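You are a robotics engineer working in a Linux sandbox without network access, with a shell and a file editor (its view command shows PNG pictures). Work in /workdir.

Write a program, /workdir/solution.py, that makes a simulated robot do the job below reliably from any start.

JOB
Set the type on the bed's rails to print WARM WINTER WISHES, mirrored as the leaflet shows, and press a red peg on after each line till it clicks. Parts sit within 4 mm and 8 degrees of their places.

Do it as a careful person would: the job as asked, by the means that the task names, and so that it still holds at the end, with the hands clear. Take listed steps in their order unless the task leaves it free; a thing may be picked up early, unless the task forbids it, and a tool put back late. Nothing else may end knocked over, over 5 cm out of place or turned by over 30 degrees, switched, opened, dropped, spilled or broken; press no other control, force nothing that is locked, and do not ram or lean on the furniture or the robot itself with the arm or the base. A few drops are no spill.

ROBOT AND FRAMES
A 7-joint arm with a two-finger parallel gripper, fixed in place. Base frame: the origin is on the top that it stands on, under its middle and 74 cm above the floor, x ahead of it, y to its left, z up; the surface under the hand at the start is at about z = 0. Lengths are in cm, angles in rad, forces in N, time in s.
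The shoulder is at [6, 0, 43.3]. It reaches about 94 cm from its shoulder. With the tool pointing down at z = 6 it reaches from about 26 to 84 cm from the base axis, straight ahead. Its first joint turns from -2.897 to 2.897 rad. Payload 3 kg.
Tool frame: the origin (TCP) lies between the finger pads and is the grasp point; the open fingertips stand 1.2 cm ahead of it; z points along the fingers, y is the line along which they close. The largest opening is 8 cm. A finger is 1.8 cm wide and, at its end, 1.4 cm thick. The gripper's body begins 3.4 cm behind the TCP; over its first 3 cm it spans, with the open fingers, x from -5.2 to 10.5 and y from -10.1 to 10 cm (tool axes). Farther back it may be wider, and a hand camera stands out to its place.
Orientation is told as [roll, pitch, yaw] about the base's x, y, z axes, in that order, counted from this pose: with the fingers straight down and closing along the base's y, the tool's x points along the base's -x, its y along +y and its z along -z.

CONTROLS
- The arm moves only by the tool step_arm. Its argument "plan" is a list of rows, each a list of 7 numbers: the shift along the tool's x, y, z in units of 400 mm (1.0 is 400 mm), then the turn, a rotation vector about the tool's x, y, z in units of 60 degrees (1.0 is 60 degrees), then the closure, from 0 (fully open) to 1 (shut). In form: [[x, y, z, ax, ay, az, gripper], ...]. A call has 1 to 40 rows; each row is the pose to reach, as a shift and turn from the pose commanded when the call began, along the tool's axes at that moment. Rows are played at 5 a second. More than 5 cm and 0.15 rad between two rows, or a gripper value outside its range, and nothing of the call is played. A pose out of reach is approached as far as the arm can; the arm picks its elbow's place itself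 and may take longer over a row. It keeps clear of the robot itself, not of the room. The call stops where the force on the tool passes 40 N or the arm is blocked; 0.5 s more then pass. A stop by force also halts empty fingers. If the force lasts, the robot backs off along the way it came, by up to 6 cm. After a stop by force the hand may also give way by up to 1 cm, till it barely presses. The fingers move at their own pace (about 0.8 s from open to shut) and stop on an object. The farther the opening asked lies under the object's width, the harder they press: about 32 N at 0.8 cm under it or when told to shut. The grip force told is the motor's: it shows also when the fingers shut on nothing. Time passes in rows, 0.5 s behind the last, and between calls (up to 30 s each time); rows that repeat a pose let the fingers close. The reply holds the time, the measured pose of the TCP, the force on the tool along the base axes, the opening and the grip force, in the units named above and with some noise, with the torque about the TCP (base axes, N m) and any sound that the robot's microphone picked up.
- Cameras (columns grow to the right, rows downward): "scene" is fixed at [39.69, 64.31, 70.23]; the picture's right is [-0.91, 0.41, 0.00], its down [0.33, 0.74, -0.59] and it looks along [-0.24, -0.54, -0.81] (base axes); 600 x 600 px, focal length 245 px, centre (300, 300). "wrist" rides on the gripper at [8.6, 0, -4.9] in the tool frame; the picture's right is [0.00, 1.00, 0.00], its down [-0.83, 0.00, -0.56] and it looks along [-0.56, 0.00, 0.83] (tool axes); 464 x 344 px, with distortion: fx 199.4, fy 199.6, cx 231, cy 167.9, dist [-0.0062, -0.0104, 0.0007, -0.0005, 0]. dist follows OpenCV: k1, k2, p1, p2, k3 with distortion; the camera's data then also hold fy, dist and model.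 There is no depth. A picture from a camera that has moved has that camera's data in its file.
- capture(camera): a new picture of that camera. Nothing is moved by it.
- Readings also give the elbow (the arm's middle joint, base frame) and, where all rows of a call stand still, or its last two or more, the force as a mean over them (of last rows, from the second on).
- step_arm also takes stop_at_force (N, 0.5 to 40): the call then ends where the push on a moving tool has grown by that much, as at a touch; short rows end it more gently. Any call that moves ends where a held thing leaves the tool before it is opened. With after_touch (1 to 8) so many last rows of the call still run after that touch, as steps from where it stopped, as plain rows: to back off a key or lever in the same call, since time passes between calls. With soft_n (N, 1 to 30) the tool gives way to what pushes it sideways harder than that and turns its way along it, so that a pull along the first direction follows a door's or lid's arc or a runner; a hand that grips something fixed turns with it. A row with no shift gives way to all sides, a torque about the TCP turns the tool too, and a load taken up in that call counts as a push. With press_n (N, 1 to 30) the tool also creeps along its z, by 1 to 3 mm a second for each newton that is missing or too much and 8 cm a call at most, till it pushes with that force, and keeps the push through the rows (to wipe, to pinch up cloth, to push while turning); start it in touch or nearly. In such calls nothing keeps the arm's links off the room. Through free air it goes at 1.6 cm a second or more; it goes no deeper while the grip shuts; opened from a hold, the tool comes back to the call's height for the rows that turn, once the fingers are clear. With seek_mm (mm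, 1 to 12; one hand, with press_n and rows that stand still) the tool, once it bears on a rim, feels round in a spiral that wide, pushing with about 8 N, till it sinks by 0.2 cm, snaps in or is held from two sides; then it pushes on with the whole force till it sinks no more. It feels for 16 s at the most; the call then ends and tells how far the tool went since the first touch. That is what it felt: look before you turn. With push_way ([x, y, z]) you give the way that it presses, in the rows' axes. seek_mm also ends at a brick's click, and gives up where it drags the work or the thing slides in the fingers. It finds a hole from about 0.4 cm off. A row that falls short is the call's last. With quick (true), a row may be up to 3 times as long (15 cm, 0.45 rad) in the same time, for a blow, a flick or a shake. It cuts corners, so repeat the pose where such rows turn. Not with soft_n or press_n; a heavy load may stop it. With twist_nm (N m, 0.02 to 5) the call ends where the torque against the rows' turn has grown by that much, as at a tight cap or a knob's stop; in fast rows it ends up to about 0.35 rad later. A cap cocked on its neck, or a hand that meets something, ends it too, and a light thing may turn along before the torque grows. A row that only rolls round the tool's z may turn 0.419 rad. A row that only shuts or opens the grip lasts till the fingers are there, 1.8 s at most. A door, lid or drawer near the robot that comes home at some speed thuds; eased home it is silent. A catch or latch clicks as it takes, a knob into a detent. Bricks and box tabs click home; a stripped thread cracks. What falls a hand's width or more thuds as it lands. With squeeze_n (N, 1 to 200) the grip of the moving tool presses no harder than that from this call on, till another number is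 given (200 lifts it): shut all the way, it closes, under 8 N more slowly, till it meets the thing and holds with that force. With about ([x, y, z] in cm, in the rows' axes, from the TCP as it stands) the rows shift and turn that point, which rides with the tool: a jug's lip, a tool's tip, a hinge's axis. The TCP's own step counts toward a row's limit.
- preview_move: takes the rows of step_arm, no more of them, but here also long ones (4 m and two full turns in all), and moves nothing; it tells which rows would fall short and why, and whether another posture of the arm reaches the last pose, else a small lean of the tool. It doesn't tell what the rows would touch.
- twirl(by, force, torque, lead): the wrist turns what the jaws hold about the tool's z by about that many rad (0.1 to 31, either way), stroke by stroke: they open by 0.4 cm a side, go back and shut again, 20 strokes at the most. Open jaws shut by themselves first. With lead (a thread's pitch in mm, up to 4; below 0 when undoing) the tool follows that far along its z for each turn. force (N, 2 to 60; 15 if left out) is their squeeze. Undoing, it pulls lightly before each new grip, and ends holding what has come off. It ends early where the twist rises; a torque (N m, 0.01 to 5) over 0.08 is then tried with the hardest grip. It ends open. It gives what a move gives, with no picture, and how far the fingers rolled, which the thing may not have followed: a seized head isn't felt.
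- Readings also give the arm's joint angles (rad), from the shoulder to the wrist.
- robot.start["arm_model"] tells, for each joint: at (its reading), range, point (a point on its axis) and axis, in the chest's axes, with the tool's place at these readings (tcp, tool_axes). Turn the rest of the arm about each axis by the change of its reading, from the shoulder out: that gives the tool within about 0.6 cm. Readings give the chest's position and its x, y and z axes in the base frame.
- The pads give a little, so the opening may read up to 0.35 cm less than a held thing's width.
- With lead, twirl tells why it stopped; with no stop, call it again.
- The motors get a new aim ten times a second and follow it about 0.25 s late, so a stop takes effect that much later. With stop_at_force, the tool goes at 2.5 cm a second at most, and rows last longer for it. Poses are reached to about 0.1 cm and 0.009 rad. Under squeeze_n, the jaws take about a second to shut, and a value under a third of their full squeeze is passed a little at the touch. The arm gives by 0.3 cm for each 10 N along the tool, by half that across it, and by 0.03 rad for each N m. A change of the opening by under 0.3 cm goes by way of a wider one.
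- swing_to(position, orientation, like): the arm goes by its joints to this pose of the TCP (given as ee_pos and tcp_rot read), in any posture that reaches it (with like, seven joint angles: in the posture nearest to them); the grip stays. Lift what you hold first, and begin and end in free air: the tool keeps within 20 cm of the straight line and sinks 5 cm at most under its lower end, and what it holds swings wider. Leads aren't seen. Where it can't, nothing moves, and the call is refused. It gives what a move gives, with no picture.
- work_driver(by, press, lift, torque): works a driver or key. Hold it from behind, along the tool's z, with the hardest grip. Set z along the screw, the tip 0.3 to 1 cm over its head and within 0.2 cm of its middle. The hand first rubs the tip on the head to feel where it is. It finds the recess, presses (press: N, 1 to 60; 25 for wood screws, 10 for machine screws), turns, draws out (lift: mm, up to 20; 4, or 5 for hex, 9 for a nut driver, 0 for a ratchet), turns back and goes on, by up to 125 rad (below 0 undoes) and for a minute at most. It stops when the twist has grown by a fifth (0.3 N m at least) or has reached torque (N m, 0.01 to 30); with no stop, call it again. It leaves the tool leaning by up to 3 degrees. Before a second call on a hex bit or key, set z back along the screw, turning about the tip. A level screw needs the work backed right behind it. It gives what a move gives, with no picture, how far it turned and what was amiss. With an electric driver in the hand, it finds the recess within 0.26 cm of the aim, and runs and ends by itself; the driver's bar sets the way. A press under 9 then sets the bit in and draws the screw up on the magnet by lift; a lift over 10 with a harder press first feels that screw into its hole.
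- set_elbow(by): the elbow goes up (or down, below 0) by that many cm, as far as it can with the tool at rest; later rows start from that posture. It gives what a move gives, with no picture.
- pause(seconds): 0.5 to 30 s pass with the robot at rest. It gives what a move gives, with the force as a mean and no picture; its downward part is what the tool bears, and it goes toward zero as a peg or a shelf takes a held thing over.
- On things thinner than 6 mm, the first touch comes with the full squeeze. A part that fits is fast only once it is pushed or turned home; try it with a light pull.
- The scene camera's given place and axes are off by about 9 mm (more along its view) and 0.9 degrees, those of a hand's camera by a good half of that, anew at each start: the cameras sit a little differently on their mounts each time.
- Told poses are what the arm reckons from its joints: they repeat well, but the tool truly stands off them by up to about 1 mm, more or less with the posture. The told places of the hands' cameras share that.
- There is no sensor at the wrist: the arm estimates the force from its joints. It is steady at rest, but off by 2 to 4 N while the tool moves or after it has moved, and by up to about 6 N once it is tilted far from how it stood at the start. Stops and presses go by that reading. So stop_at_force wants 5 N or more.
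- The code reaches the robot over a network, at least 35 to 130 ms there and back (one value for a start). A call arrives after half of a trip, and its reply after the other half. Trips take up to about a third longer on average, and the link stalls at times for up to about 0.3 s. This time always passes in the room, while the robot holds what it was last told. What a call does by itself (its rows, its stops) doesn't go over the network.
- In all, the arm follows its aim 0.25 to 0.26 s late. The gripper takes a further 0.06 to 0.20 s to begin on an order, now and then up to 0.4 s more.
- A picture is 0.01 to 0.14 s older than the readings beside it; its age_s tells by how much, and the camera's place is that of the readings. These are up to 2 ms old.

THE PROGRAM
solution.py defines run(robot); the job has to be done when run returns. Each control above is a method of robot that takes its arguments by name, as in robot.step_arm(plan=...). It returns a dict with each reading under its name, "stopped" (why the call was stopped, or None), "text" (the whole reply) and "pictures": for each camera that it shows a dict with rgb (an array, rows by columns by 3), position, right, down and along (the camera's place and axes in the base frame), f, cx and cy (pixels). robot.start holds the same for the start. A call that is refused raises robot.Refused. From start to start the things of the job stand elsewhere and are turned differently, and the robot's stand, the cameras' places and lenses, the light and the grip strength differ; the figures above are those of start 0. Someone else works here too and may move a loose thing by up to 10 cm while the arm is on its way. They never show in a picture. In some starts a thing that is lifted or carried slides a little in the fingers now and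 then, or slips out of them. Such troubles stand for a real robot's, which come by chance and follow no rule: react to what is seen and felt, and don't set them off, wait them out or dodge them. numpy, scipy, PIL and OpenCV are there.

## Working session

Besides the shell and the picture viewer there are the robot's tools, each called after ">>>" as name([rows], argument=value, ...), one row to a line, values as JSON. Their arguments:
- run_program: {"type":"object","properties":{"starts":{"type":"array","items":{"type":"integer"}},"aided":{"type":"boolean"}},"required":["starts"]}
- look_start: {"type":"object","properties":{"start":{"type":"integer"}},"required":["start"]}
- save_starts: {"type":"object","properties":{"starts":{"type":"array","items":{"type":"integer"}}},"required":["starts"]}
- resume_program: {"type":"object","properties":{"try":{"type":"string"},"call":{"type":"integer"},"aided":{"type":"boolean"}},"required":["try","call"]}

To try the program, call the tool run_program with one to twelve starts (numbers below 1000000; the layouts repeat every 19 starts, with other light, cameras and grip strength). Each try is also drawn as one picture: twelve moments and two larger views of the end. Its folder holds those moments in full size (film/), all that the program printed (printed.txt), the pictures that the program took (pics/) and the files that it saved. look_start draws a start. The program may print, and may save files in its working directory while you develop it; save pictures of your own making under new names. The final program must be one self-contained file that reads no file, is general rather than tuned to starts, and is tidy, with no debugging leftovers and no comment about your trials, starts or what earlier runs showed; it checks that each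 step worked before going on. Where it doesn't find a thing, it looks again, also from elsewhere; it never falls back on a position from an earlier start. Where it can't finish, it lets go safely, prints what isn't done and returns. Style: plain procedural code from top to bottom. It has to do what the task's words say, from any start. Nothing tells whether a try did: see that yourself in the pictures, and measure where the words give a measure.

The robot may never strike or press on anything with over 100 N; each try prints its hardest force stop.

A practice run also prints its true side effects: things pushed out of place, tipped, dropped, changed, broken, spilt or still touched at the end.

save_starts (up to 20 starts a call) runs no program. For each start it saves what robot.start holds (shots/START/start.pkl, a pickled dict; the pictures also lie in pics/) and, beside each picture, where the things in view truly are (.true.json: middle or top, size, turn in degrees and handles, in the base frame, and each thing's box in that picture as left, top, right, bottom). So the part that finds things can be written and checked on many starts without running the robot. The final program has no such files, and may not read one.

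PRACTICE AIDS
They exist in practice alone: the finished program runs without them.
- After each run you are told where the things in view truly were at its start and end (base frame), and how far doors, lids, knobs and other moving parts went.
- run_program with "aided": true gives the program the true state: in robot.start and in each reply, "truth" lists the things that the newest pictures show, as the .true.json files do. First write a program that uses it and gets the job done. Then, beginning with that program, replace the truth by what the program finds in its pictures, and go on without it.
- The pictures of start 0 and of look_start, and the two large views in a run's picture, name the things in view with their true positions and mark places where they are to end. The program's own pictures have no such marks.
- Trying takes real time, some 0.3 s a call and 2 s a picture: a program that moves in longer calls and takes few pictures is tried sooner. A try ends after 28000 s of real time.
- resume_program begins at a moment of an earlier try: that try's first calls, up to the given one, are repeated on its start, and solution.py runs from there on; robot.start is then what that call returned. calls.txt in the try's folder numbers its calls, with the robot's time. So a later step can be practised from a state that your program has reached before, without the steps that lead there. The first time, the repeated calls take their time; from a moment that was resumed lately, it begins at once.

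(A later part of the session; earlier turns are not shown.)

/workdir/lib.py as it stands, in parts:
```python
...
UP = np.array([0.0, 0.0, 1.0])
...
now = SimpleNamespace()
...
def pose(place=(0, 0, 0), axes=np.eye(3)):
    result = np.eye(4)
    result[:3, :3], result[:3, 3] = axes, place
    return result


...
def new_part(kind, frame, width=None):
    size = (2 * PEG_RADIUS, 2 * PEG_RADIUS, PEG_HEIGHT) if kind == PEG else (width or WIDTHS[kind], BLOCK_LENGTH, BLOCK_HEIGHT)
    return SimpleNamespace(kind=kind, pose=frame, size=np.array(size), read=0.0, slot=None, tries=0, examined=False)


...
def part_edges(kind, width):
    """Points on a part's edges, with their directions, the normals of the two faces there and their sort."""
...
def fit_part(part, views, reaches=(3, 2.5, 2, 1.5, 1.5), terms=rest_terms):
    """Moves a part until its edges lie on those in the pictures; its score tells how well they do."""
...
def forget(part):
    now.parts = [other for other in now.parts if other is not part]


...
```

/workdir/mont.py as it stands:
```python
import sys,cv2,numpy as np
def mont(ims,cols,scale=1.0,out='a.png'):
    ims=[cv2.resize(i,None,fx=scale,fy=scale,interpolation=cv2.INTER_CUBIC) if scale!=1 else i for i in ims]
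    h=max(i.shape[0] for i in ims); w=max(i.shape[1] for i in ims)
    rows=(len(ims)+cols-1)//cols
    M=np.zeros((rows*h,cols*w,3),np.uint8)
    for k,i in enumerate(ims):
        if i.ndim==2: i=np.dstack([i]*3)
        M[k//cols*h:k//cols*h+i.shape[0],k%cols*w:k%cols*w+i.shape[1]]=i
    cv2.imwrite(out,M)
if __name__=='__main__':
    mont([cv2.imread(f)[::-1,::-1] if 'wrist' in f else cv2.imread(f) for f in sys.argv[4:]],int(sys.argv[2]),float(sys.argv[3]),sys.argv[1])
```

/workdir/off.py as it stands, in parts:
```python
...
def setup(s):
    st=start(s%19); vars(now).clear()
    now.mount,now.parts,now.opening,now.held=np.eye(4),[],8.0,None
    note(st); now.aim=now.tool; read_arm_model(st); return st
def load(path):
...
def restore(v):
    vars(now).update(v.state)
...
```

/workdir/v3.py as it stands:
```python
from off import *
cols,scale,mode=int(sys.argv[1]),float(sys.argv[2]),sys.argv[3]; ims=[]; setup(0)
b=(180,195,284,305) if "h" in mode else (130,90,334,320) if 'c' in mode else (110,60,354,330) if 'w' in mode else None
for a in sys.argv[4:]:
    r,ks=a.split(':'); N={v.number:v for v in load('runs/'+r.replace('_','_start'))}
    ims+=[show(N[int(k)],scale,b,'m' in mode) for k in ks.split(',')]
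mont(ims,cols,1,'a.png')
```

View /workdir/a.png

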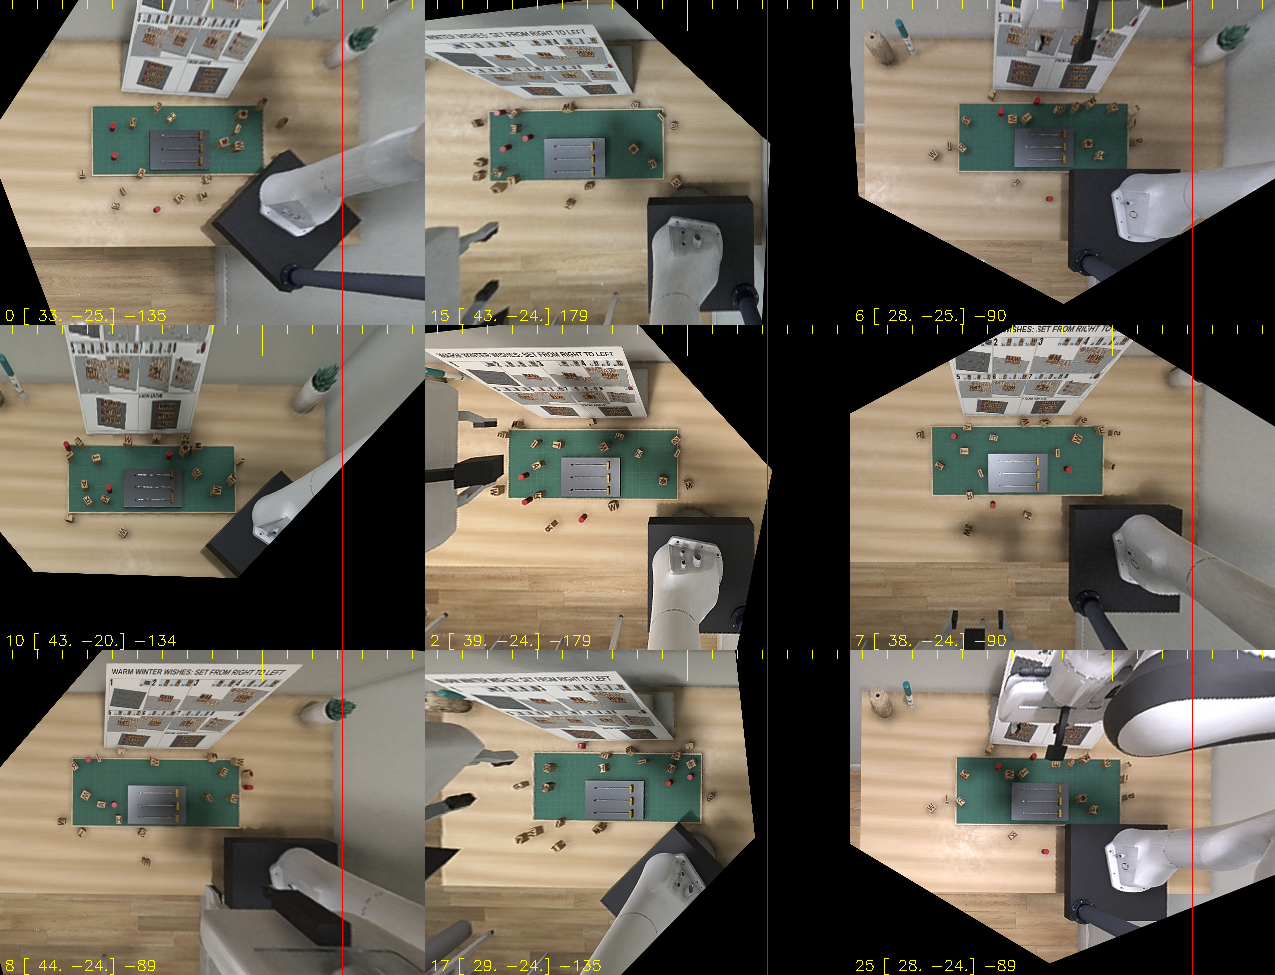

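```bash
cd /workdir && f(){ grep -vE "\] (travel [0-9.]+ -?[0-9]\.[0-9]+ [0-9]+$|slid|down|placed)|changed by as" runs/016_start$1/log.txt | sed -E 's/^\[[0-9]+ [0-9]+ /[/' | cut -c1-150; }; echo == 6; grep -E "c(2[89][0-9]|3[0-1][0-9]) " runs/016_start6/log.txt | grep -vE "changed by as|travel" | sed -E 's/^\[[0-9]+ [0-9]+ /[/' | cut -c1-150 | head -30; echo == 10; f 10 | grep -n "" | sed -n '/(2, 5)/,$p' | cut -d: -f2- | head -50
```

```text
== 6
[c282 v72] again W W 3.02 1.14 0.97 [0.06, -0.03, 0.02] tilt 0.23
[c282 v72] CHECK ('fill', (2, 0), 'W')
[c284 v73] again W W 3.02 1.1 0.96 [0.02, 0.02, 0.0] tilt 0.19
[c287 v73] shut 2.92 3.0 0.83 6.71 [-0.1, -0.1, 0.2]
[c290 v74] grip W 0.64 [-0.04, -0.04, 0.07] [-0.12, 0.01, 0.04] 2.92
[c294 v74] down [-0.22, 0.02, -0.07] 0.0 [1.2, -0.5, -0.5]
[c295 v74] slid [0.03, 0.0, -0.07] [1.0, 0.0, 0.3]
[c298 v75] placed W 0.91 0.9 [0.04, 0.02, -0.0] [0.07, 0.14, -0.63]
[c298 v75] CHECK ('fill', (2, 1), 'I')
[c300 v76] again I I 1.31 1.19 0.98 [-0.33, -0.12, 0.13] tilt 0.82
[c303 v76] shut 2.89 3.0 0.57 0.87 [0.1, -1.6, -1.4]
[c307 v77] grip I 0.59 [-0.86, 0.02, 0.67] [0.08, 8.03, -0.01] 2.89
[c311 v77] down [-2.39, 0.0, -0.39] 0.0 [0.1, -0.4, -0.8]
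[c312 v77] slid [-0.03, 0.07, -0.36] [0.8, 2.0, -0.3]
[c315 v78] placed I -0.01 -0.31 [-0.3, 0.06, 0.0] [0.05, 0.01, -1.93]
[c319 v80] placed I -0.04 -0.42 [-0.22, 0.03, 0.0] [0.06, -0.13, -3.12]
[c319 v80] placed I -0.03 -0.38 [-0.19, 0.11, 0.0] [-0.09, 0.01, 0.06]
[c319 v80] CHECK ('fill', (2, 1), 'I')
== 10
[c408 v96] CHECK ('fill', (2, 5), 'S')
[c411 v97] again ? ? 1.3 0.69 0.0 [0.05, -0.01, -0.0] tilt 89.57
[c414 v97] shut 2.96 3.0 6.42 17.48 [0.6, -0.4, 0.7]
[c416 v98] grip ? 0.63 [0.07, -0.05, -0.14] [0.07, 0.31, -0.01] 2.96
[c416 v98] aside
[c417 v99] grip ? 0.61 [-0.0, -0.0, 0.0] [0.04, -0.13, -0.05] 2.96
[c417 v99] aside
[c418 v100] grip ? 0.66 [-0.01, 0.01, 0.01] [0.0, -0.03, 0.04] 2.96
[c418 v100] aside
[c419 v101] grip ? 0.62 [-0.0, -0.0, 0.0] [-0.02, 0.02, 0.02] 2.96
[c424 v102] again ? ? 1.3 0.7 0.0 [-0.01, 0.01, -0.04] tilt 89.34
[c424 v102] CHECK ('fill', (2, 5), 'S')
[c426 v103] again ? ? 1.3 0.73 0.0 [0.0, -0.0, 0.03] tilt 88.91
[c429 v103] shut 2.98 3.0 6.52 17.99 [-0.1, -0.1, 0.4]
[c431 v104] grip ? 0.59 [-0.02, -0.03, 0.03] [0.02, 0.13, -0.04] 2.98
[c431 v104] aside [-2.01, -14.06, 1.38] 1.02 108.33
[c433 v105] grip ? 0.64 [-0.13, -0.06, 0.02] [-0.02, 0.81, -0.06] 2.98
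[c438 v106] again ? ? 2.0 0.66 0.0 [-0.56, 0.37, -0.66] tilt 89.88
[c438 v106] CHECK ('fill', (2, 5), 'S')
[c440 v107] again ? ? 2.0 0.59 0.0 [-0.02, -0.03, -0.0] tilt 89.94
[c443 v107] shut 2.96 3.0 4.18 0.29 [0.9, 0.5, 4.4]
[c445 v108] grip ? 0.64 [0.1, -0.08, -0.12] [-0.03, -0.08, -0.04] 2.96
[c445 v108] aside [-2.1, -13.95, 1.65] 0.09 90.0
[c447 v109] grip ? 0.62 [-0.04, -0.01, 0.09] [0.09, -0.02, -0.06] 2.96
[c452 v110] again ? ? 2.0 0.7 0.0 [0.08, -0.05, -0.01] tilt 89.71
[c452 v110] CHECK ('fill', (2, 5), 'S')
[c454 v111] again ? ? 2.0 0.64 0.0 [0.0, -0.01, 0.0] tilt 89.79
[c457 v111] shut 2.96 3.0 4.18 0.29 [0.1, -1.0, -0.1]
[c459 v112] grip ? 0.67 [0.04, -0.06, -0.14] [-0.1, -0.27, -0.04] 2.96
[c459 v112] aside [-2.08, -13.94, 1.61] 0.28 90.0
[c461 v113] grip ? 0.64 [0.02, -0.03, 0.02] [0.03, 0.11, -0.05] 2.96
[c466 v114] again ? ? 2.0 0.64 0.0 [0.05, -0.01, -0.1] tilt 89.91
[c466 v114] CHECK ('fill', (2, 5), 'S')
[c468 v115] again ? ? 2.0 0.66 0.0 [-0.01, 0.0, 0.0] tilt 89.89
[c471 v115] shut 2.96 3.0 4.18 0.46 [0.2, -0.6, -0.4]
[c473 v116] grip ? 0.61 [0.06, -0.07, -0.09] [0.03, -0.26, -0.07] 2.96
[c473 v116] aside [-2.09, -13.96, 1.65] 0.26 90.0
[c475 v117] grip ? 0.61 [0.05, -0.0, -0.02] [-0.1, 0.22, 0.07] 2.96
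[c480 v118] again ? ? 2.0 0.72 0.0 [0.05, -0.05, -0.11] tilt 89.67
[c480 v118] CHECK ('fill', (2, 5), 'S')
[c484 v120] scan ?ooo 20 []
[c484 v120] CHECK ('fill', (2, 5), 'S')
[c516 v135] scan ?ooo 20 [[-19.0, 26.0]]
[c516 v135] CHECK ('fill', (2, 5), 'S')
[c520 v137] again ? ? 2.0 0.79 0.0 [0.0, -0.05, 0.0] tilt 90.0
[c520 v137] CHECK ('fill', (2, 5), 'S')
[c522 v138] again ? ? 2.0 0.6 0.0 [0.07, -0.03, -0.0] tilt 89.84
[c525 v138] shut 2.96 3.0 4.07 0.23 [-0.2, -0.6, 0.5]
[c527 v139] grip ? 0.71 [0.1, -0.06, -0.08] [-0.05, 0.25, -0.01] 2.96
[c527 v139] aside [-2.08, -13.94, 1.65] 0.26 90.0
```

```bash
cd /workdir && export OMP_NUM_THREADS=1 OPENBLAS_NUM_THREADS=1; python v3.py 5 1.3 cm 016_6:76,77,78,79,80 016_10:97,98,106,107,108,110,136,137,138,139
```

```text
(no output)
```

View /workdir/a.png

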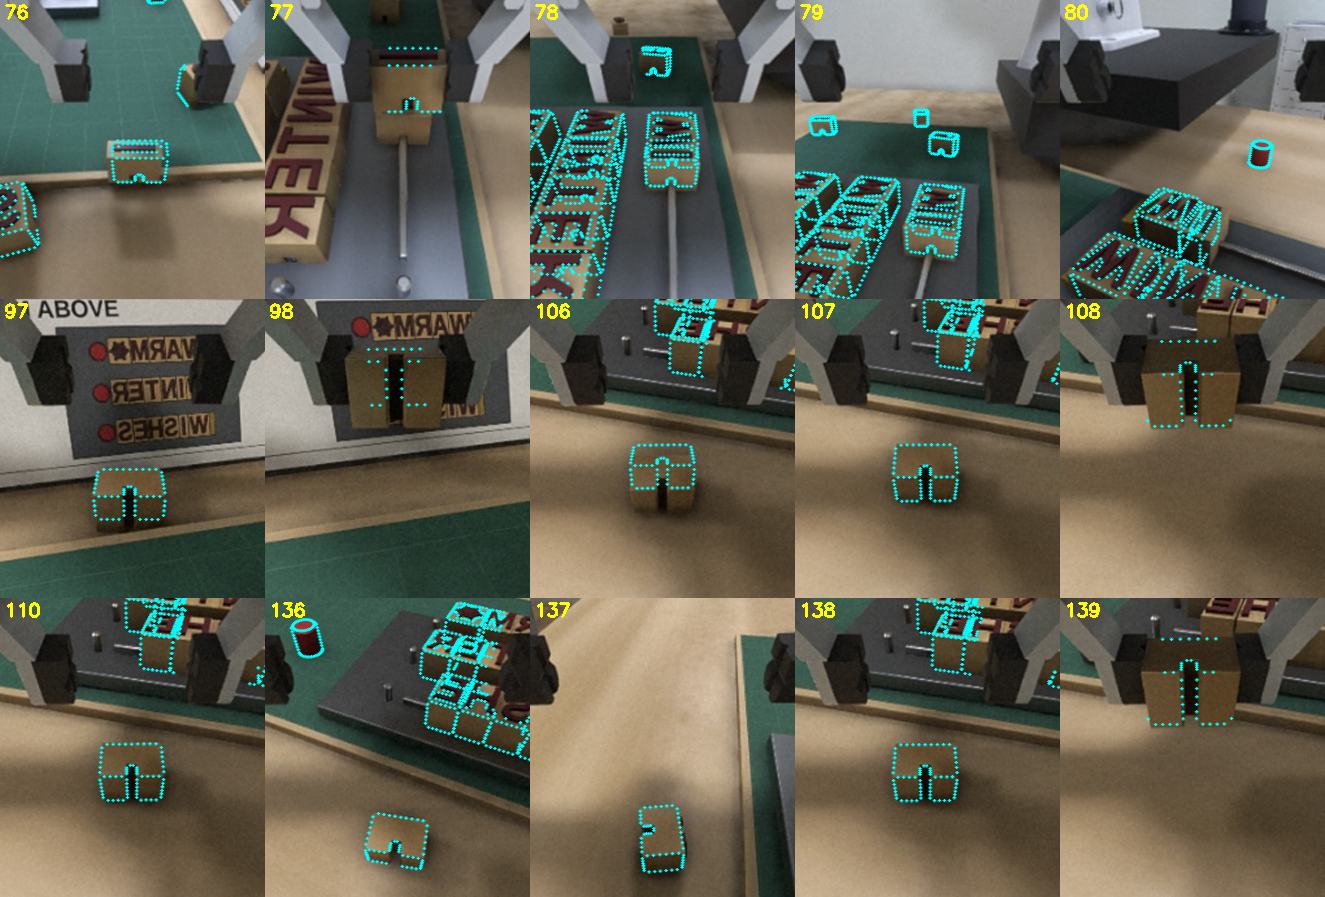

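```bash
cd /workdir && cat > sa.py <<'EOF'
import sys,glob,re
for d in sorted(glob.glob('runs/%s*'%sys.argv[1]),key=lambda d:int(d.split('start')[1])):
    out=[];last=None;slot=None
    for l in open(d+'/log.txt'):
        h,t=l.strip().split('] ',1); w=t.split(); v=h.split()[-1]
        if w[0]=='CHECK': slot=w[-1][1]; c=h.split()[2]
        if w[0]=='again' and len(w)>3: last='%s%s'%(w[2],w[-1].split('.')[0])
        if w[0]=='shut': tot=w[3]; tl=w[4].split('.')[0]
        if w[0]=='aside': out.append('%s:%s[%s,%s>%s]'%(c,last,tot[:3],tl,'/'.join(x.split('.')[0] for x in w[4:]) or 'X'))
        if w[0] in('LOST','UNSUITED','AMISS'): out.append(c+v+':'+t[:34])
    print(d[5:],' '.join(out),'\n')
EOF
python sa.py 016
```

```text
016_start2 c87:M0[1.5,25>25/0] c167:N17[0.7,17>36/0] c330:?89[5.3,17>12/94] c344:?90[3.0,17>53/18] c385v91:UNSUITED [[1.0, 0.03, 0.03, -0.2], c385:o0[0.0,0>1/0] c405v100:UNSUITED [[0.99, 0.11, 0.04, 0.02] c405:o0[0.0,0>1/0] c429v108:UNSUITED [[1.0, 0.08, 0.0, -0.19], c429:o1[0.0,1>0/0] c483v122:UNSUITED [[-1.0, -0.09, 0.01, 0.27 c483:o0[0.0,0>0/0] c503v130:UNSUITED [[-0.99, -0.14, 0.02, 0.0 c503:o0[0.0,0>1/0] c525v138:UNSUITED [[-0.99, -0.14, 0.01, 0.2 c525:o0[0.1,0>1/0] c547v146:UNSUITED [[-1.0, -0.02, 0.02, 0.21 c547:o0[0.1,0>0/0] c569v153:UNSUITED [[-0.99, -0.13, 0.01, 0.2 c569:o0[0.0,0>1/0] c569:o0[0.0,0>0/0] c621v176:UNSUITED [[-1.0, -0.09, 0.01, 0.17 c621:o0[0.0,0>1/0] c642v185:UNSUITED [[-1.0, -0.1, 0.0, 0.05], c642:o0[0.0,0>0/0] c667v192:UNSUITED [[-1.0, -0.03, 0.01, 0.18 c667:o0[0.1,0>0/0] c667:o0[0.1,0>0/0] c689v200:UNSUITED [[-1.0, -0.09, 0.01, 0.27 c689:o0[0.0,0>0/0] c709v207:UNSUITED [[-0.99, -0.12, 0.02, 0.2 c709:o0[0.1,0>1/0] c729v216:UNSUITED [[-0.99, -0.12, 0.01, 0.1 c729:o0[0.0,0>0/0] c784v238:UNSUITED [[-0.99, -0.12, 0.01, 0.2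 c784:o0[0.1,0>0/0] c804v245:UNSUITED [[-1.0, -0.1, 0.01, 0.19] c804:o0[0.0,0>0/0] c804:o0[0.0,0>0/0] c826v253:UNSUITED [[-0.99, -0.11, 0.01, 0.2 c826:o0[0.0,0>1/0] c846v261:UNSUITED [[-1.0, -0.04, 0.01, 0.28 c846:o0[0.0,0>0/0] c869v268:UNSUITED [[-0.99, -0.11, 0.01, 0.3 c869:o0[0.0,0>0/0] c889v275:UNSUITED [[-1.0, -0.03, 0.0, 0.28] c889:o0[0.0,0>0/0] 

016_start3 c98:M0[0.7,34>34/0] c136:?88[4.5,2>1/90] c150:?83[2.1,53>20/9] c229:T22[1.0,4>23/0] c291:W0[0.4,17>15/0] c324:I0[0.7,26>24/0] c388:E0[0.3,8>6/0] c443v108:UNSUITED [[0.99, -0.15, 0.05, -0.1 c443:o0[0.1,0>2/0] c468v115:UNSUITED [[1.0, 0.07, 0.05, -0.18] c468:o0[0.0,0>2/0] c468v117:LOST o [-7.86, -13.94, 4.94] c489:o0[0.9,42>30/13] c503v127:UNSUITED [[1.0, 0.03, 0.06, -0.22] c503:o0[0.0,0>3/0] c547:o89[2.4,22>49/22] c579:o0[0.1,0>1/0] c579:o0[0.1,0>0/0] c597v155:UNSUITED [[-1.0, 0.07, 0.04, 0.02] c597:o0[0.1,0>0/0] 

016_start5 c58:?90[4.2,0>0/90] c97:?90[2.4,17>12/85] c115:?90[2.2,17>5/90] c115:?90[2.2,17>12/85] c139:?90[2.4,51>19/18] c337:?89[3.4,51>23/13] c371:S0[0.7,17>15/0] c436:S0[0.1,0>0/0] c474v124:UNSUITED [[-1.0, 0.02, 0.05, 0.16] c474:o0[0.0,0>2/0] c529:o0[0.1,0>1/0] c547:o0[0.1,0>0/0] 

016_start6 c54:?90[4.1,0>1/90] c68:?89[2.7,42>23/22] c133:*0[0.8,17>15/0] c268:W0[0.0,0>0/0] 

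016_start7 c85:M28[3.0,1>21/0] 

016_start9 c84:M0[1.0,16>16/0] c331v77:UNSUITED [[1.0, 0.02, 0.01, -0.15] c331:o0[0.0,0>0/0] 

016_start10 c83:M0[0.0,0>0/0] c130:W0[0.6,16>16/0] c236:?89[6.3,17>X] c236:?89[6.3,17>X] c236:?89[6.3,17>X] c251:?90[3.9,51>16/22] c297:W0[0.1,0>0/0] c361:H0[0.8,34>33/0] c408:?89[6.4,17>X] c408:?89[6.4,17>X] c408:?89[6.4,17>X] c424:?88[6.5,17>1/108] c438:?89[4.1,0>0/90] c452:?89[4.1,0>0/90] c466:?89[4.1,0>0/90] c520:?89[4.0,0>0/90] c534:?89[4.0,0>0/90] c548:?89[4.0,0>1/90] c562:?89[4.0,0>0/90] c576:?89[4.0,0>0/90] c590:?89[4.0,0>0/90] c643:?89[4.3,8>9/90] c657:?90[4.2,8>8/90] c671:?89[4.2,8>7/90] c685:?89[4.2,8>8/90] c699:?90[4.2,8>8/90] c713:?89[4.2,8>8/90] 

016_start11 c180:E0[0.1,0>0/0] c225:E0[0.0,0>1/0] c258:E0[0.0,0>1/0] c321:?90[2.2,17>49/22] c418:E0[0.2,8>9/0] c448:S0[0.8,25>25/0] c485v116:UNSUITED [[1.0, -0.06, 0.02, -0.09 c485:o0[0.0,0>1/0] c525v128:UNSUITED [[1.0, -0.08, 0.02, -0.13 c525:o0[0.2,0>1/0] c545v137:UNSUITED [[-0.99, -0.14, 0.09, -0. c545:o0[0.0,0>5/0] 

016_start15 c82:M0[0.6,25>24/0] c131:W30[0.9,5>21/4] c304:W0[6.0,54>53/0] c334:I0[1.4,43>43/0] 

016_start16 c66v24:LOST R [-6.48, 8.14, 6.94] c102:?90[4.0,0>0/90] c116:?90[4.3,0>0/90] c131:?90[2.4,51>22/18] c145:?90[2.4,17>50/22] c159v50:LOST M [-2.13, 4.75, 7.81] c207:W0[0.0,0>0/0] c320:W25[0.8,3>20/4] c320v83:LOST W [-17.89, -6.13, 5.8] c366:I0[1.5,51>48/4] c413:H18[0.3,1>17/0] c498v122:UNSUITED [[1.0, 0.06, 0.02, -0.09] c498:o0[0.1,0>1/0] 

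016_start17 c228:W18[0.5,1>14/0] c318:?90[3.3,20>52/22] c349:S25[1.6,8>20/13] c402v96:UNSUITED [[1.0, -0.05, 0.02, -0.12 c402:o0[0.7,0>1/0] c432:o90[4.2,8>8/90] c446:o89[3.4,22>49/22] c478:o0[0.1,0>0/0] c494:o0[0.1,0>1/0] c508:o0[0.1,0>0/0] c555v148:UNSUITED [[-1.0, 0.02, 0.03, 0.29] c555:o0[0.0,0>0/0] c576v155:UNSUITED [[-1.0, -0.04, 0.01, 0.17 c576:o0[0.1,0>0/0] 

016_start18 c82:M0[0.5,17>16/0] c185:?179[6.5,17>50/112] c199:?89[5.5,11>1/90] c214:?90[2.5,51>34/90] c233:?89[4.1,0>0/90] c247:?179[6.1,17>52/112] c265:?89[2.3,17>50/22] c265v75:LOST ? [-13.73, -19.92, 4.87] c310:R0[0.3,8>8/0] c340:W0[0.9,34>33/0] c340v92:LOST W [5.62, -1.75, 8.65] c358:?89[4.5,8>7/90] c372:?90[2.0,51>19/18] c402:I0[1.7,33>33/0] c433:S22[0.4,4>18/0] c498:?90[2.5,51>19/18] c538v140:UNSUITED [[1.0, 0.02, 0.02, -0.33] c538:o0[0.6,0>1/0] c538:o0[0.6,0>0/0] c578v152:UNSUITED [[-1.0, 0.07, 0.0, 0.21], c578:o0[0.0,0>0/0] c598v159:UNSUITED [[-1.0, -0.03, 0.01, 0.18 c598:o0[0.0,0>0/0] c634:o90[2.5,42>41/90] c648v173:UNSUITED [[-1.0, 0.07, 0.01, 0.28] c648:o0[0.0,0>0/0] c669v180:UNSUITED [[-1.0, -0.01, -0.0, 0.35 c669:o0[0.1,0>0/0] c689v187:UNSUITED [[-1.0, -0.03, 0.0, 0.17] c689:o0[0.1,0>0/0] 
```

```bash
cd /workdir && cat > sl.py <<'EOF'
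import sys,re
run,a,b=sys.argv[1],int(sys.argv[2]),int(sys.argv[3]); skip=sys.argv[4].split(',') if len(sys.argv)>4 else ['travel']
for l in open('runs/%s/log.txt'%run.replace('_','_start')):
    h,t=l.strip().split('] ',1); c=int(h.split()[2][1:])
    if a<=c<=b and t.split()[0] not in skip and 'changed by as' not in t: print(*h.split()[2:],t.replace(', ',',')[:130])
EOF
python sl.py 016_11 176 272 travel,down,slid,placed,grip; echo; python sl.py 016_17 470 525 travel,down,slid,placed; echo; python sl.py 016_5 425 450 travel,down,slid,placed,grip
```

```text
c180 v44 CHECK ('fill',(1,4),'E')
c183 v45 again E E 1.93 1.03 0.95 [-0.04,-0.02,-0.0] tilt 0.23
c186 v45 shut 2.94 3.0 0.18 0.31 [-0.5,-0.2,0.8]
c214 v49 aside [-16.36,-14.14,1.96] 0.86 0.0
c221 v51 again E E 1.93 0.88 0.94 [0.08,-0.03,0.01] tilt 0.11
c225 v53 scan ?EEHISSWooo 20 []
c225 v53 CHECK ('fill',(1,4),'E')
c227 v54 again E E 1.93 0.82 0.95 [-0.04,-0.1,-0.0] tilt 0.14
c230 v54 shut 2.94 3.0 0.04 0.21 [0.0,-0.9,0.4]
c247 v58 aside [-16.17,-14.02,2.05] 1.25 0.0
c254 v60 again E E 1.93 0.92 0.95 [0.01,-0.03,0.05] tilt 0.17
c258 v62 scan ?EEHISSWooo 20 []
c258 v62 CHECK ('fill',(1,4),'E')
c260 v63 again E E 1.93 0.83 0.94 [-0.0,-0.0,0.0] tilt 0.16
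c263 v63 shut 2.94 3.0 0.03 0.21 [-0.7,0.3,-0.1]

c470 v116 grip o 0.68 [0.07,0.03,0.06] [-0.04,-0.48,0.11] 2.11
c475 v116 STOP step_arm stopped in row 2: it sank and bears again,or is held from two sides;  | HEARD snap
c475 v116 sought [-0.05,0.11,0.01] [0.42,-0.71,1.0]
c478 v117 CHECK ('fill',(2,6),'o')
c480 v118 again o o 2.16 0.84 True [0.06,0.11,0.02] tilt 0.41
c482 v119 again o o 2.16 0.79 True [-0.02,0.01,-0.0] tilt 0.13
c485 v119 shut 2.15 2.16 0.14 0.4 [-0.2,-0.2,0.1]
c487 v120 grip o 0.7 [0.1,0.04,-0.12] [-0.13,-0.88,-1.0] 2.15
c487 v120 aside [-17.88,-0.01,2.75] 0.89 0.0
c489 v121 grip o 0.71 [0.0,-0.03,0.0] [0.07,0.22,-3.53] 2.15
c494 v122 again o o 2.16 0.78 True [-0.08,-0.17,-0.06] tilt 89.97
c494 v122 CHECK ('fill',(2,6),'o')
c496 v123 again o o 2.16 0.88 True [0.1,0.05,0.02] tilt 0.44
c499 v123 shut 2.15 2.16 0.17 0.7 [0.0,0.5,-1.1]
c501 v124 grip o 0.63 [0.11,0.02,-0.21] [-0.19,-1.11,1.29] 2.15
c501 v124 aside [-17.91,0.0,2.7] 1.12 0.0
c503 v125 grip o 0.58 [-0.04,0.0,0.04] [0.02,0.75,-0.39] 2.15
c508 v126 again o o 2.16 0.78 True [-0.06,-0.18,-0.11] tilt 89.96
c508 v126 CHECK ('fill',(2,6),'o')
c510 v127 again o o 2.16 0.89 True [0.1,0.08,0.02] tilt 0.43
c513 v127 shut 2.07 2.16 0.16 0.54 [-0.4,0.9,-1.0]
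c515 v128 grip o 0.74 [0.13,0.03,-0.12] [-0.16,-0.76,-1.72] 2.07
c515 v128 aside [-17.88,-0.0,2.79] 0.78 0.0
c517 v129 grip o 0.71 [0.01,0.0,-0.05] [0.02,0.06,-2.45] 2.07
c522 v130 again o o 2.16 0.76 True [-0.02,-0.12,-0.08] tilt 0.08
c522 v130 CHECK ('fill',(2,6),'o')
c524 v131 again o o 2.16 0.79 True [-0.07,-0.02,-0.02] tilt 89.98
c524 v131 CHECK ('fill',(2,6),'o')

c436 v112 CHECK ('fill',(2,5),'S')
c439 v113 again S S 2.18 0.89 0.97 [-0.01,-0.03,-0.01] tilt 0.1
c442 v113 shut 2.11 2.18 0.16 0.31 [0.6,-0.1,1.4]
c444 v114 aside [-16.0,12.02,2.85] 0.55 0.0
```

```bash
cd /workdir && export OMP_NUM_THREADS=1 OPENBLAS_NUM_THREADS=1; python sl.py 016_11 186 214 travel | head -24;  python sl.py 016_5 400 436 travel| tail -14; python v3.py 5 1.3 cm 016_11:46,47,48,55,64 016_17:119,120,122,123,126 016_5:110,111,112,113,114
```

```text
c186 v45 shut 2.94 3.0 0.18 0.31 [-0.5,-0.2,0.8]
c190 v46 grip E 0.46 [0.13,-0.06,-0.27] [-0.03,-3.68,-0.05] 2.94
c194 v46 down [-0.28,-0.02,0.29] 0.0 [-1.3,0.7,0.7]
c196 v46 down [-0.22,0.09,0.32] 0.1 [-3.6,-1.6,0.3]
c198 v46 down [-0.24,0.02,0.3] -0.1 [-3.6,1.4,1.3]
c200 v46 down [-0.19,0.08,0.29] 0.2 [-4.3,0.2,1.5]
c202 v46 down [-0.21,-0.08,0.73] -0.2 [-2.0,0.3,0.7]
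c205 v47 grip E 0.71 [-0.32,-0.03,0.25] [0.01,3.32,-0.04] 2.94
c210 v48 grip E 0.72 [-0.07,0.02,-0.01] [-0.05,-0.27,0.07] 2.94
c214 v49 grip E 0.68 [0.01,0.01,-0.01] [0.05,-0.23,-0.03] 2.94
c214 v49 aside [-16.36,-14.14,1.96] 0.86 0.0
c403 v107 again H H 2.01 0.91 0.96 [-0.01,-0.01,0.0] tilt 0.18
c406 v107 shut 2.94 3.0 0.19 0.31 [0.7,0.9,0.8]
c410 v108 grip H 0.67 [0.03,-0.04,-0.02] [0.04,0.32,-0.08] 2.94
c414 v108 down [-0.26,-0.03,0.02] 0.0 [0.28,1.7,2.7]
c415 v108 slid [0.05,-0.04,0.02] [-2.76,-0.36,0.4]
c418 v109 placed H 0.92 0.95 [0.04,0.0,0.0] [0.08,-0.35,0.09]
c418 v109 CHECK ('fill',(2,4),'E')
c421 v110 again E E 1.93 0.93 0.94 [-0.0,0.03,-0.0] tilt 0.08
c424 v110 shut 2.94 3.0 0.58 0.23 [0.4,0.5,-1.0]
c428 v111 grip E 0.56 [-0.13,0.02,0.02] [0.01,1.19,0.01] 2.94
c432 v111 down [-0.22,0.04,-0.01] 0.0 [-0.21,-0.5,1.4]
c433 v111 slid [0.02,0.01,0.0] [-0.42,0.71,-0.6]
c436 v112 placed E 0.78 0.89 [0.01,-0.03,0.0] [-0.12,0.1,1.98]
c436 v112 CHECK ('fill',(2,5),'S')
```

View /workdir/a.png

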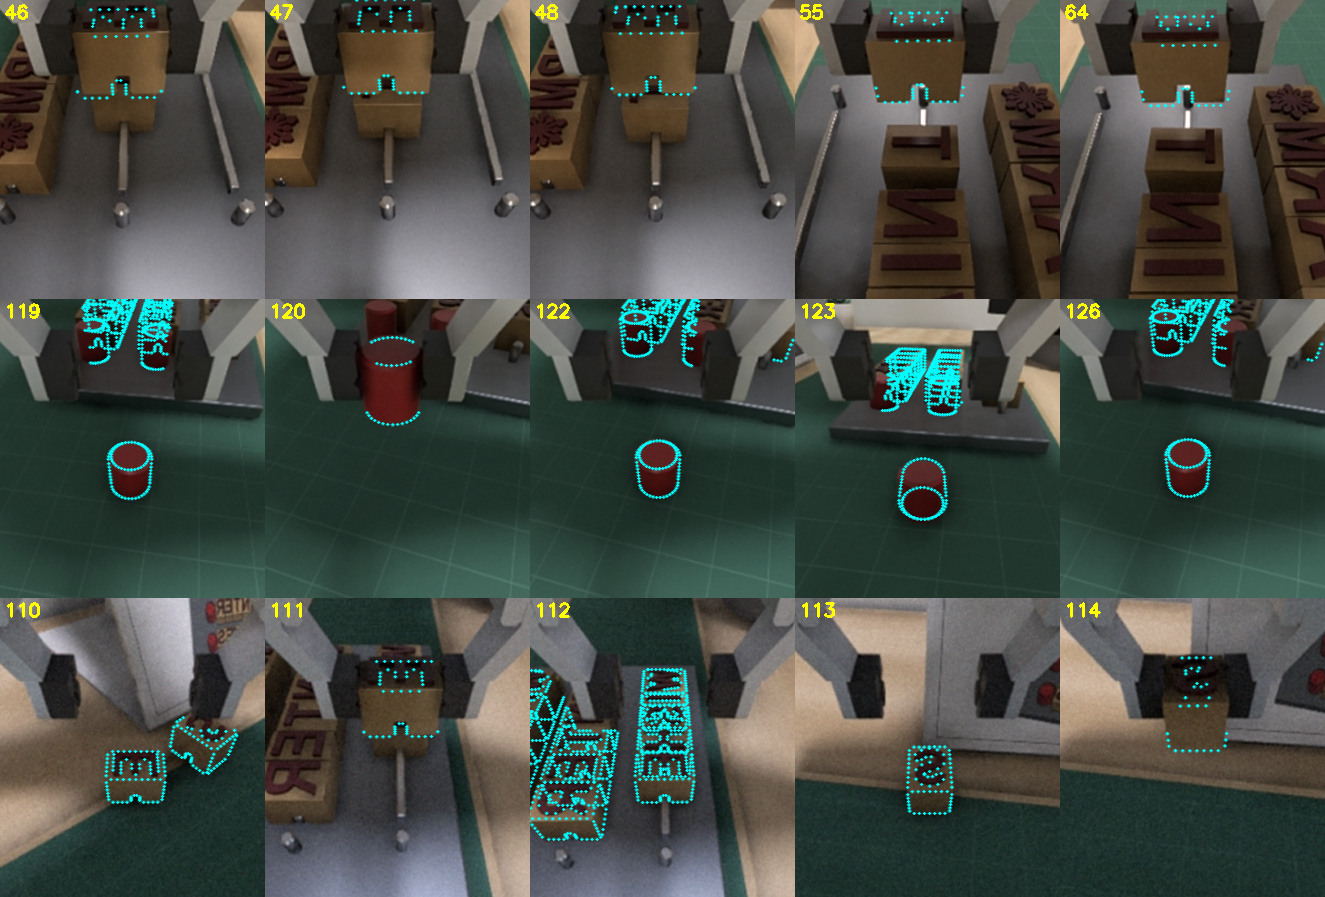

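```bash
cd /workdir && export OMP_NUM_THREADS=1 OPENBLAS_NUM_THREADS=1; python - <<'EOF'
import glob,re,numpy as np
big=[];small=[];peg=[]
for d in sorted(glob.glob('runs/01[46]*')):
    for l in open(d+'/log.txt'):
        h,t=l.strip().split('] ',1)
        if t.startswith('grip'):
            k=t.split()[1]; f=[float(x) for x in re.findall(r'-?\d+\.\d+',t)]
            if k=='o': peg.append(f)
            if k!='?' and (max(abs(f[1]),abs(f[3]))>(0.24 if k!='o' else 0.36) or abs(f[5])>4): big.append('%s:%s %s %.2f x%.2f z%.2f r%.0f'%(d[5:].replace('start',''),h.split()[-1][1:],k,f[0],f[1],f[3],f[5]))
            elif k not in 'o?': small.append(f)
print(len(small),np.mean(small,0).round(2),np.std(small,0).round(2)); print(len(peg),np.mean(peg,0).round(2),np.std(peg,0).round(2)); print(' | '.join(big))
open('big.txt','w').write(' '.join(b.split()[0] for b in big))
EOF
python v3.py 9 1.4 hm $(cat big.txt)
```

```text
346 [ 0.63 -0.01 -0.   -0.   -0.    0.31 -0.    2.78] [0.12 0.09 0.04 0.06 0.06 0.86 0.08 0.38]
190 [ 0.67  0.02  0.    0.01 -0.03 -0.24  0.68  2.1 ] [0.1  0.11 0.03 0.06 0.24 1.19 3.41 0.05]
016_10:82 I 0.62 x0.28 z-0.11 r2 | 016_11:46 E 0.46 x0.13 z-0.27 r-4 | 016_11:47 E 0.71 x-0.32 z0.25 r3 | 016_11:103 E 0.50 x0.33 z-0.08 r-1 | 016_11:136 o 0.68 x-0.03 z-0.02 r-4 | 016_15:40 W 0.69 x-0.08 z-0.05 r-4 | 016_16:132 o 0.74 x0.09 z0.21 r6 | 016_18:19 W 0.75 x0.33 z-0.02 r-0 | 016_18:38 W 0.66 x-0.02 z0.39 r-1 | 016_18:123 H 0.63 x0.28 z0.24 r2 | 016_18:140 o 0.71 x-0.37 z0.24 r-1 | 016_18:169 o 0.56 x-0.47 z0.06 r1 | 016_2:19 W 0.70 x0.25 z-0.17 r0 | 016_2:22 A 0.72 x-0.25 z0.02 r0 | 016_3:20 W 0.71 x-0.02 z0.96 r3 | 016_3:54 I 0.61 x-0.06 z-0.27 r2 | 016_3:67 E 0.64 x0.05 z0.25 r2 | 016_3:87 S 0.59 x0.10 z0.27 r-2 | 016_3:117 o 0.16 x0.06 z0.03 r4 | 016_5:105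 S 0.63 x-0.28 z0.06 r1 | 016_6:42 * 0.77 x0.03 z0.24 r5 | 016_6:77 I 0.59 x-0.86 z0.67 r8 | 016_7:29 M 0.62 x-0.33 z0.07 r-4
```

View /workdir/a.png

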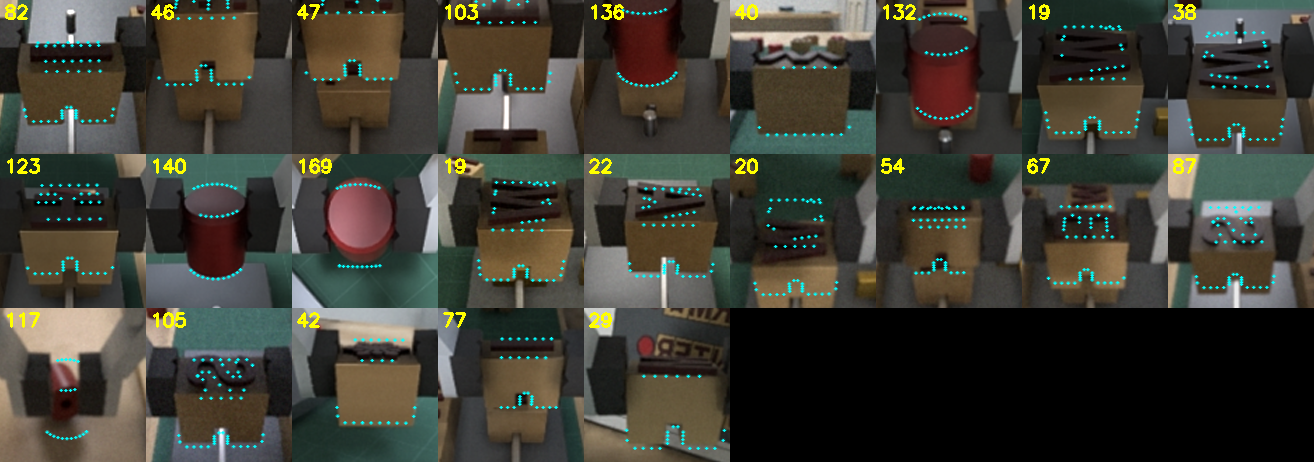

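```bash
cd /workdir && export OMP_NUM_THREADS=1 OPENBLAS_NUM_THREADS=1; python sl.py 016_6 319 404 travel,down,slid | uniq | cut -c1-110 | head -24; cat runs/016*/log.txt | grep "\] down" | grep -E "\] -?[0-9.]+ \[" | python -c "
import sys,re,numpy as np
F=np.array([[float(x) for x in re.findall(r'-?\d+\.\d+',l.split('down')[1])] for l in sys.stdin]); print(len(F),np.histogram(F[:,2],np.arange(-.5,.9,.1))[0], (F[:,3]!=0).sum())"
cat > t21.py <<'EOF'
from off import *
import re, multiprocessing as mp
cv2.setNumThreads(1)
if not os.path.exists('pegs.pkl'):
    D=[]
    for run in sorted(glob.glob('runs/01[46]*')):
        V={v.number:v for v in load(run)}; n=0
        for l in open(run+'/log.txt'):
            m=re.match(r'\[.* v(\d+)\] again o',l)
            if m:
                v=V[int(m[1])]; restore(v); c=v.tool[:3,3]-5.5*UP; P=[p for p in now.parts if p.kind=='o']
                p=min(P,key=lambda p:np.linalg.norm(p.pose[:3,3]-c))
                if np.linalg.norm(p.pose[:3,3]-c)<3 and n<14: D.append((run[5:],v,p)); n+=1
    pickle.dump(D,open('pegs.pkl','wb'))
D=pickle.load(open('pegs.pkl','rb')); setup(0)
def one(a):
    lib.PEG_RADIUS,lib.PEG_HEIGHT,lib.PEG_CHAMFER=a; part_edges.cache_clear(); S=[]
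    for run,v,p in D[::3]:
        restore(v); forget(p)
        if p.pose[2,2]>0.99: S.append(fit_part(new_part('o',p.pose),[v]).score)
    return a,len(S),round(np.mean(S),3)
if __name__=='__main__':
  print(len(D))
  with mp.Pool(2) as P:
    for r in sorted(P.map(one,list(product((1.06,1.08,1.1,1.12,1.14),(2.1,2.2,2.3,2.4),(0.08,0.12,0.16,0.2)))),key=lambda r:-r[2])[:8]+[one((1.08,2.2,0.15))]: print(r)
EOF
time python t21.py
```

```text
c319 v80 placed I -0.04 -0.42 [-0.22,0.03,0.0] [0.06,-0.13,-3.12]
c319 v80 placed I -0.03 -0.38 [-0.19,0.11,0.0] [-0.09,0.01,0.06]
c319 v80 CHECK ('fill',(2,1),'I')
c323 v82 again I ? 2.0 0.59 0.0 [-0.0,-0.12,0.36] tilt 0.2
c323 v82 CHECK ('fill',(2,1),'I')
c325 v83 again ? I 1.31 0.91 0.96 [0.05,0.8,0.0] tilt 0.19
c325 v83 CHECK ('fill',(2,1),'I')
c358 v98 scan ?EHSSooo 20 []
c358 v98 CHECK ('fill',(2,1),'I')
c362 v100 again ? ? 2.4 0.84 0.0 [0.03,-0.07,0.0] tilt 0.09
c362 v100 CHECK ('fill',(2,1),'I')
c364 v101 again ? I 1.31 0.9 0.97 [0.06,0.58,-0.0] tilt 0.16
c364 v101 CHECK ('fill',(2,1),'I')
c395 v116 scan ?EHSSooo 20 []
c395 v116 CHECK ('fill',(2,1),'I')
c399 v118 again ? ? 2.4 0.74 0.0 [0.05,-0.02,-0.0] tilt 0.11
c399 v118 CHECK ('fill',(2,1),'I')
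c401 v119 again ? I 1.31 0.89 0.96 [0.05,0.6,0.0] tilt 0.26
c401 v119 CHECK ('fill',(2,1),'I')
207 [  0   1   0   1 121  59   4   4   4   4   0   2   2] 40
120
((1.06, 2.2, 0.12), 36, np.float64(0.71))
((1.08, 2.2, 0.12), 36, np.float64(0.709))
((1.12, 2.1, 0.16), 36, np.float64(0.687))
((1.1, 2.1, 0.12), 36, np.float64(0.685))
((1.1, 2.2, 0.16), 36, np.float64(0.685))
((1.08, 2.1, 0.12), 36, np.float64(0.684))
((1.08, 2.2, 0.16), 36, np.float64(0.678))
((1.06, 2.2, 0.08), 36, np.float64(0.675))
((1.08, 2.2, 0.15), 36, np.float64(0.702))
real	0m13.173s
user	0m23.119s
sys	0m0.973s
```

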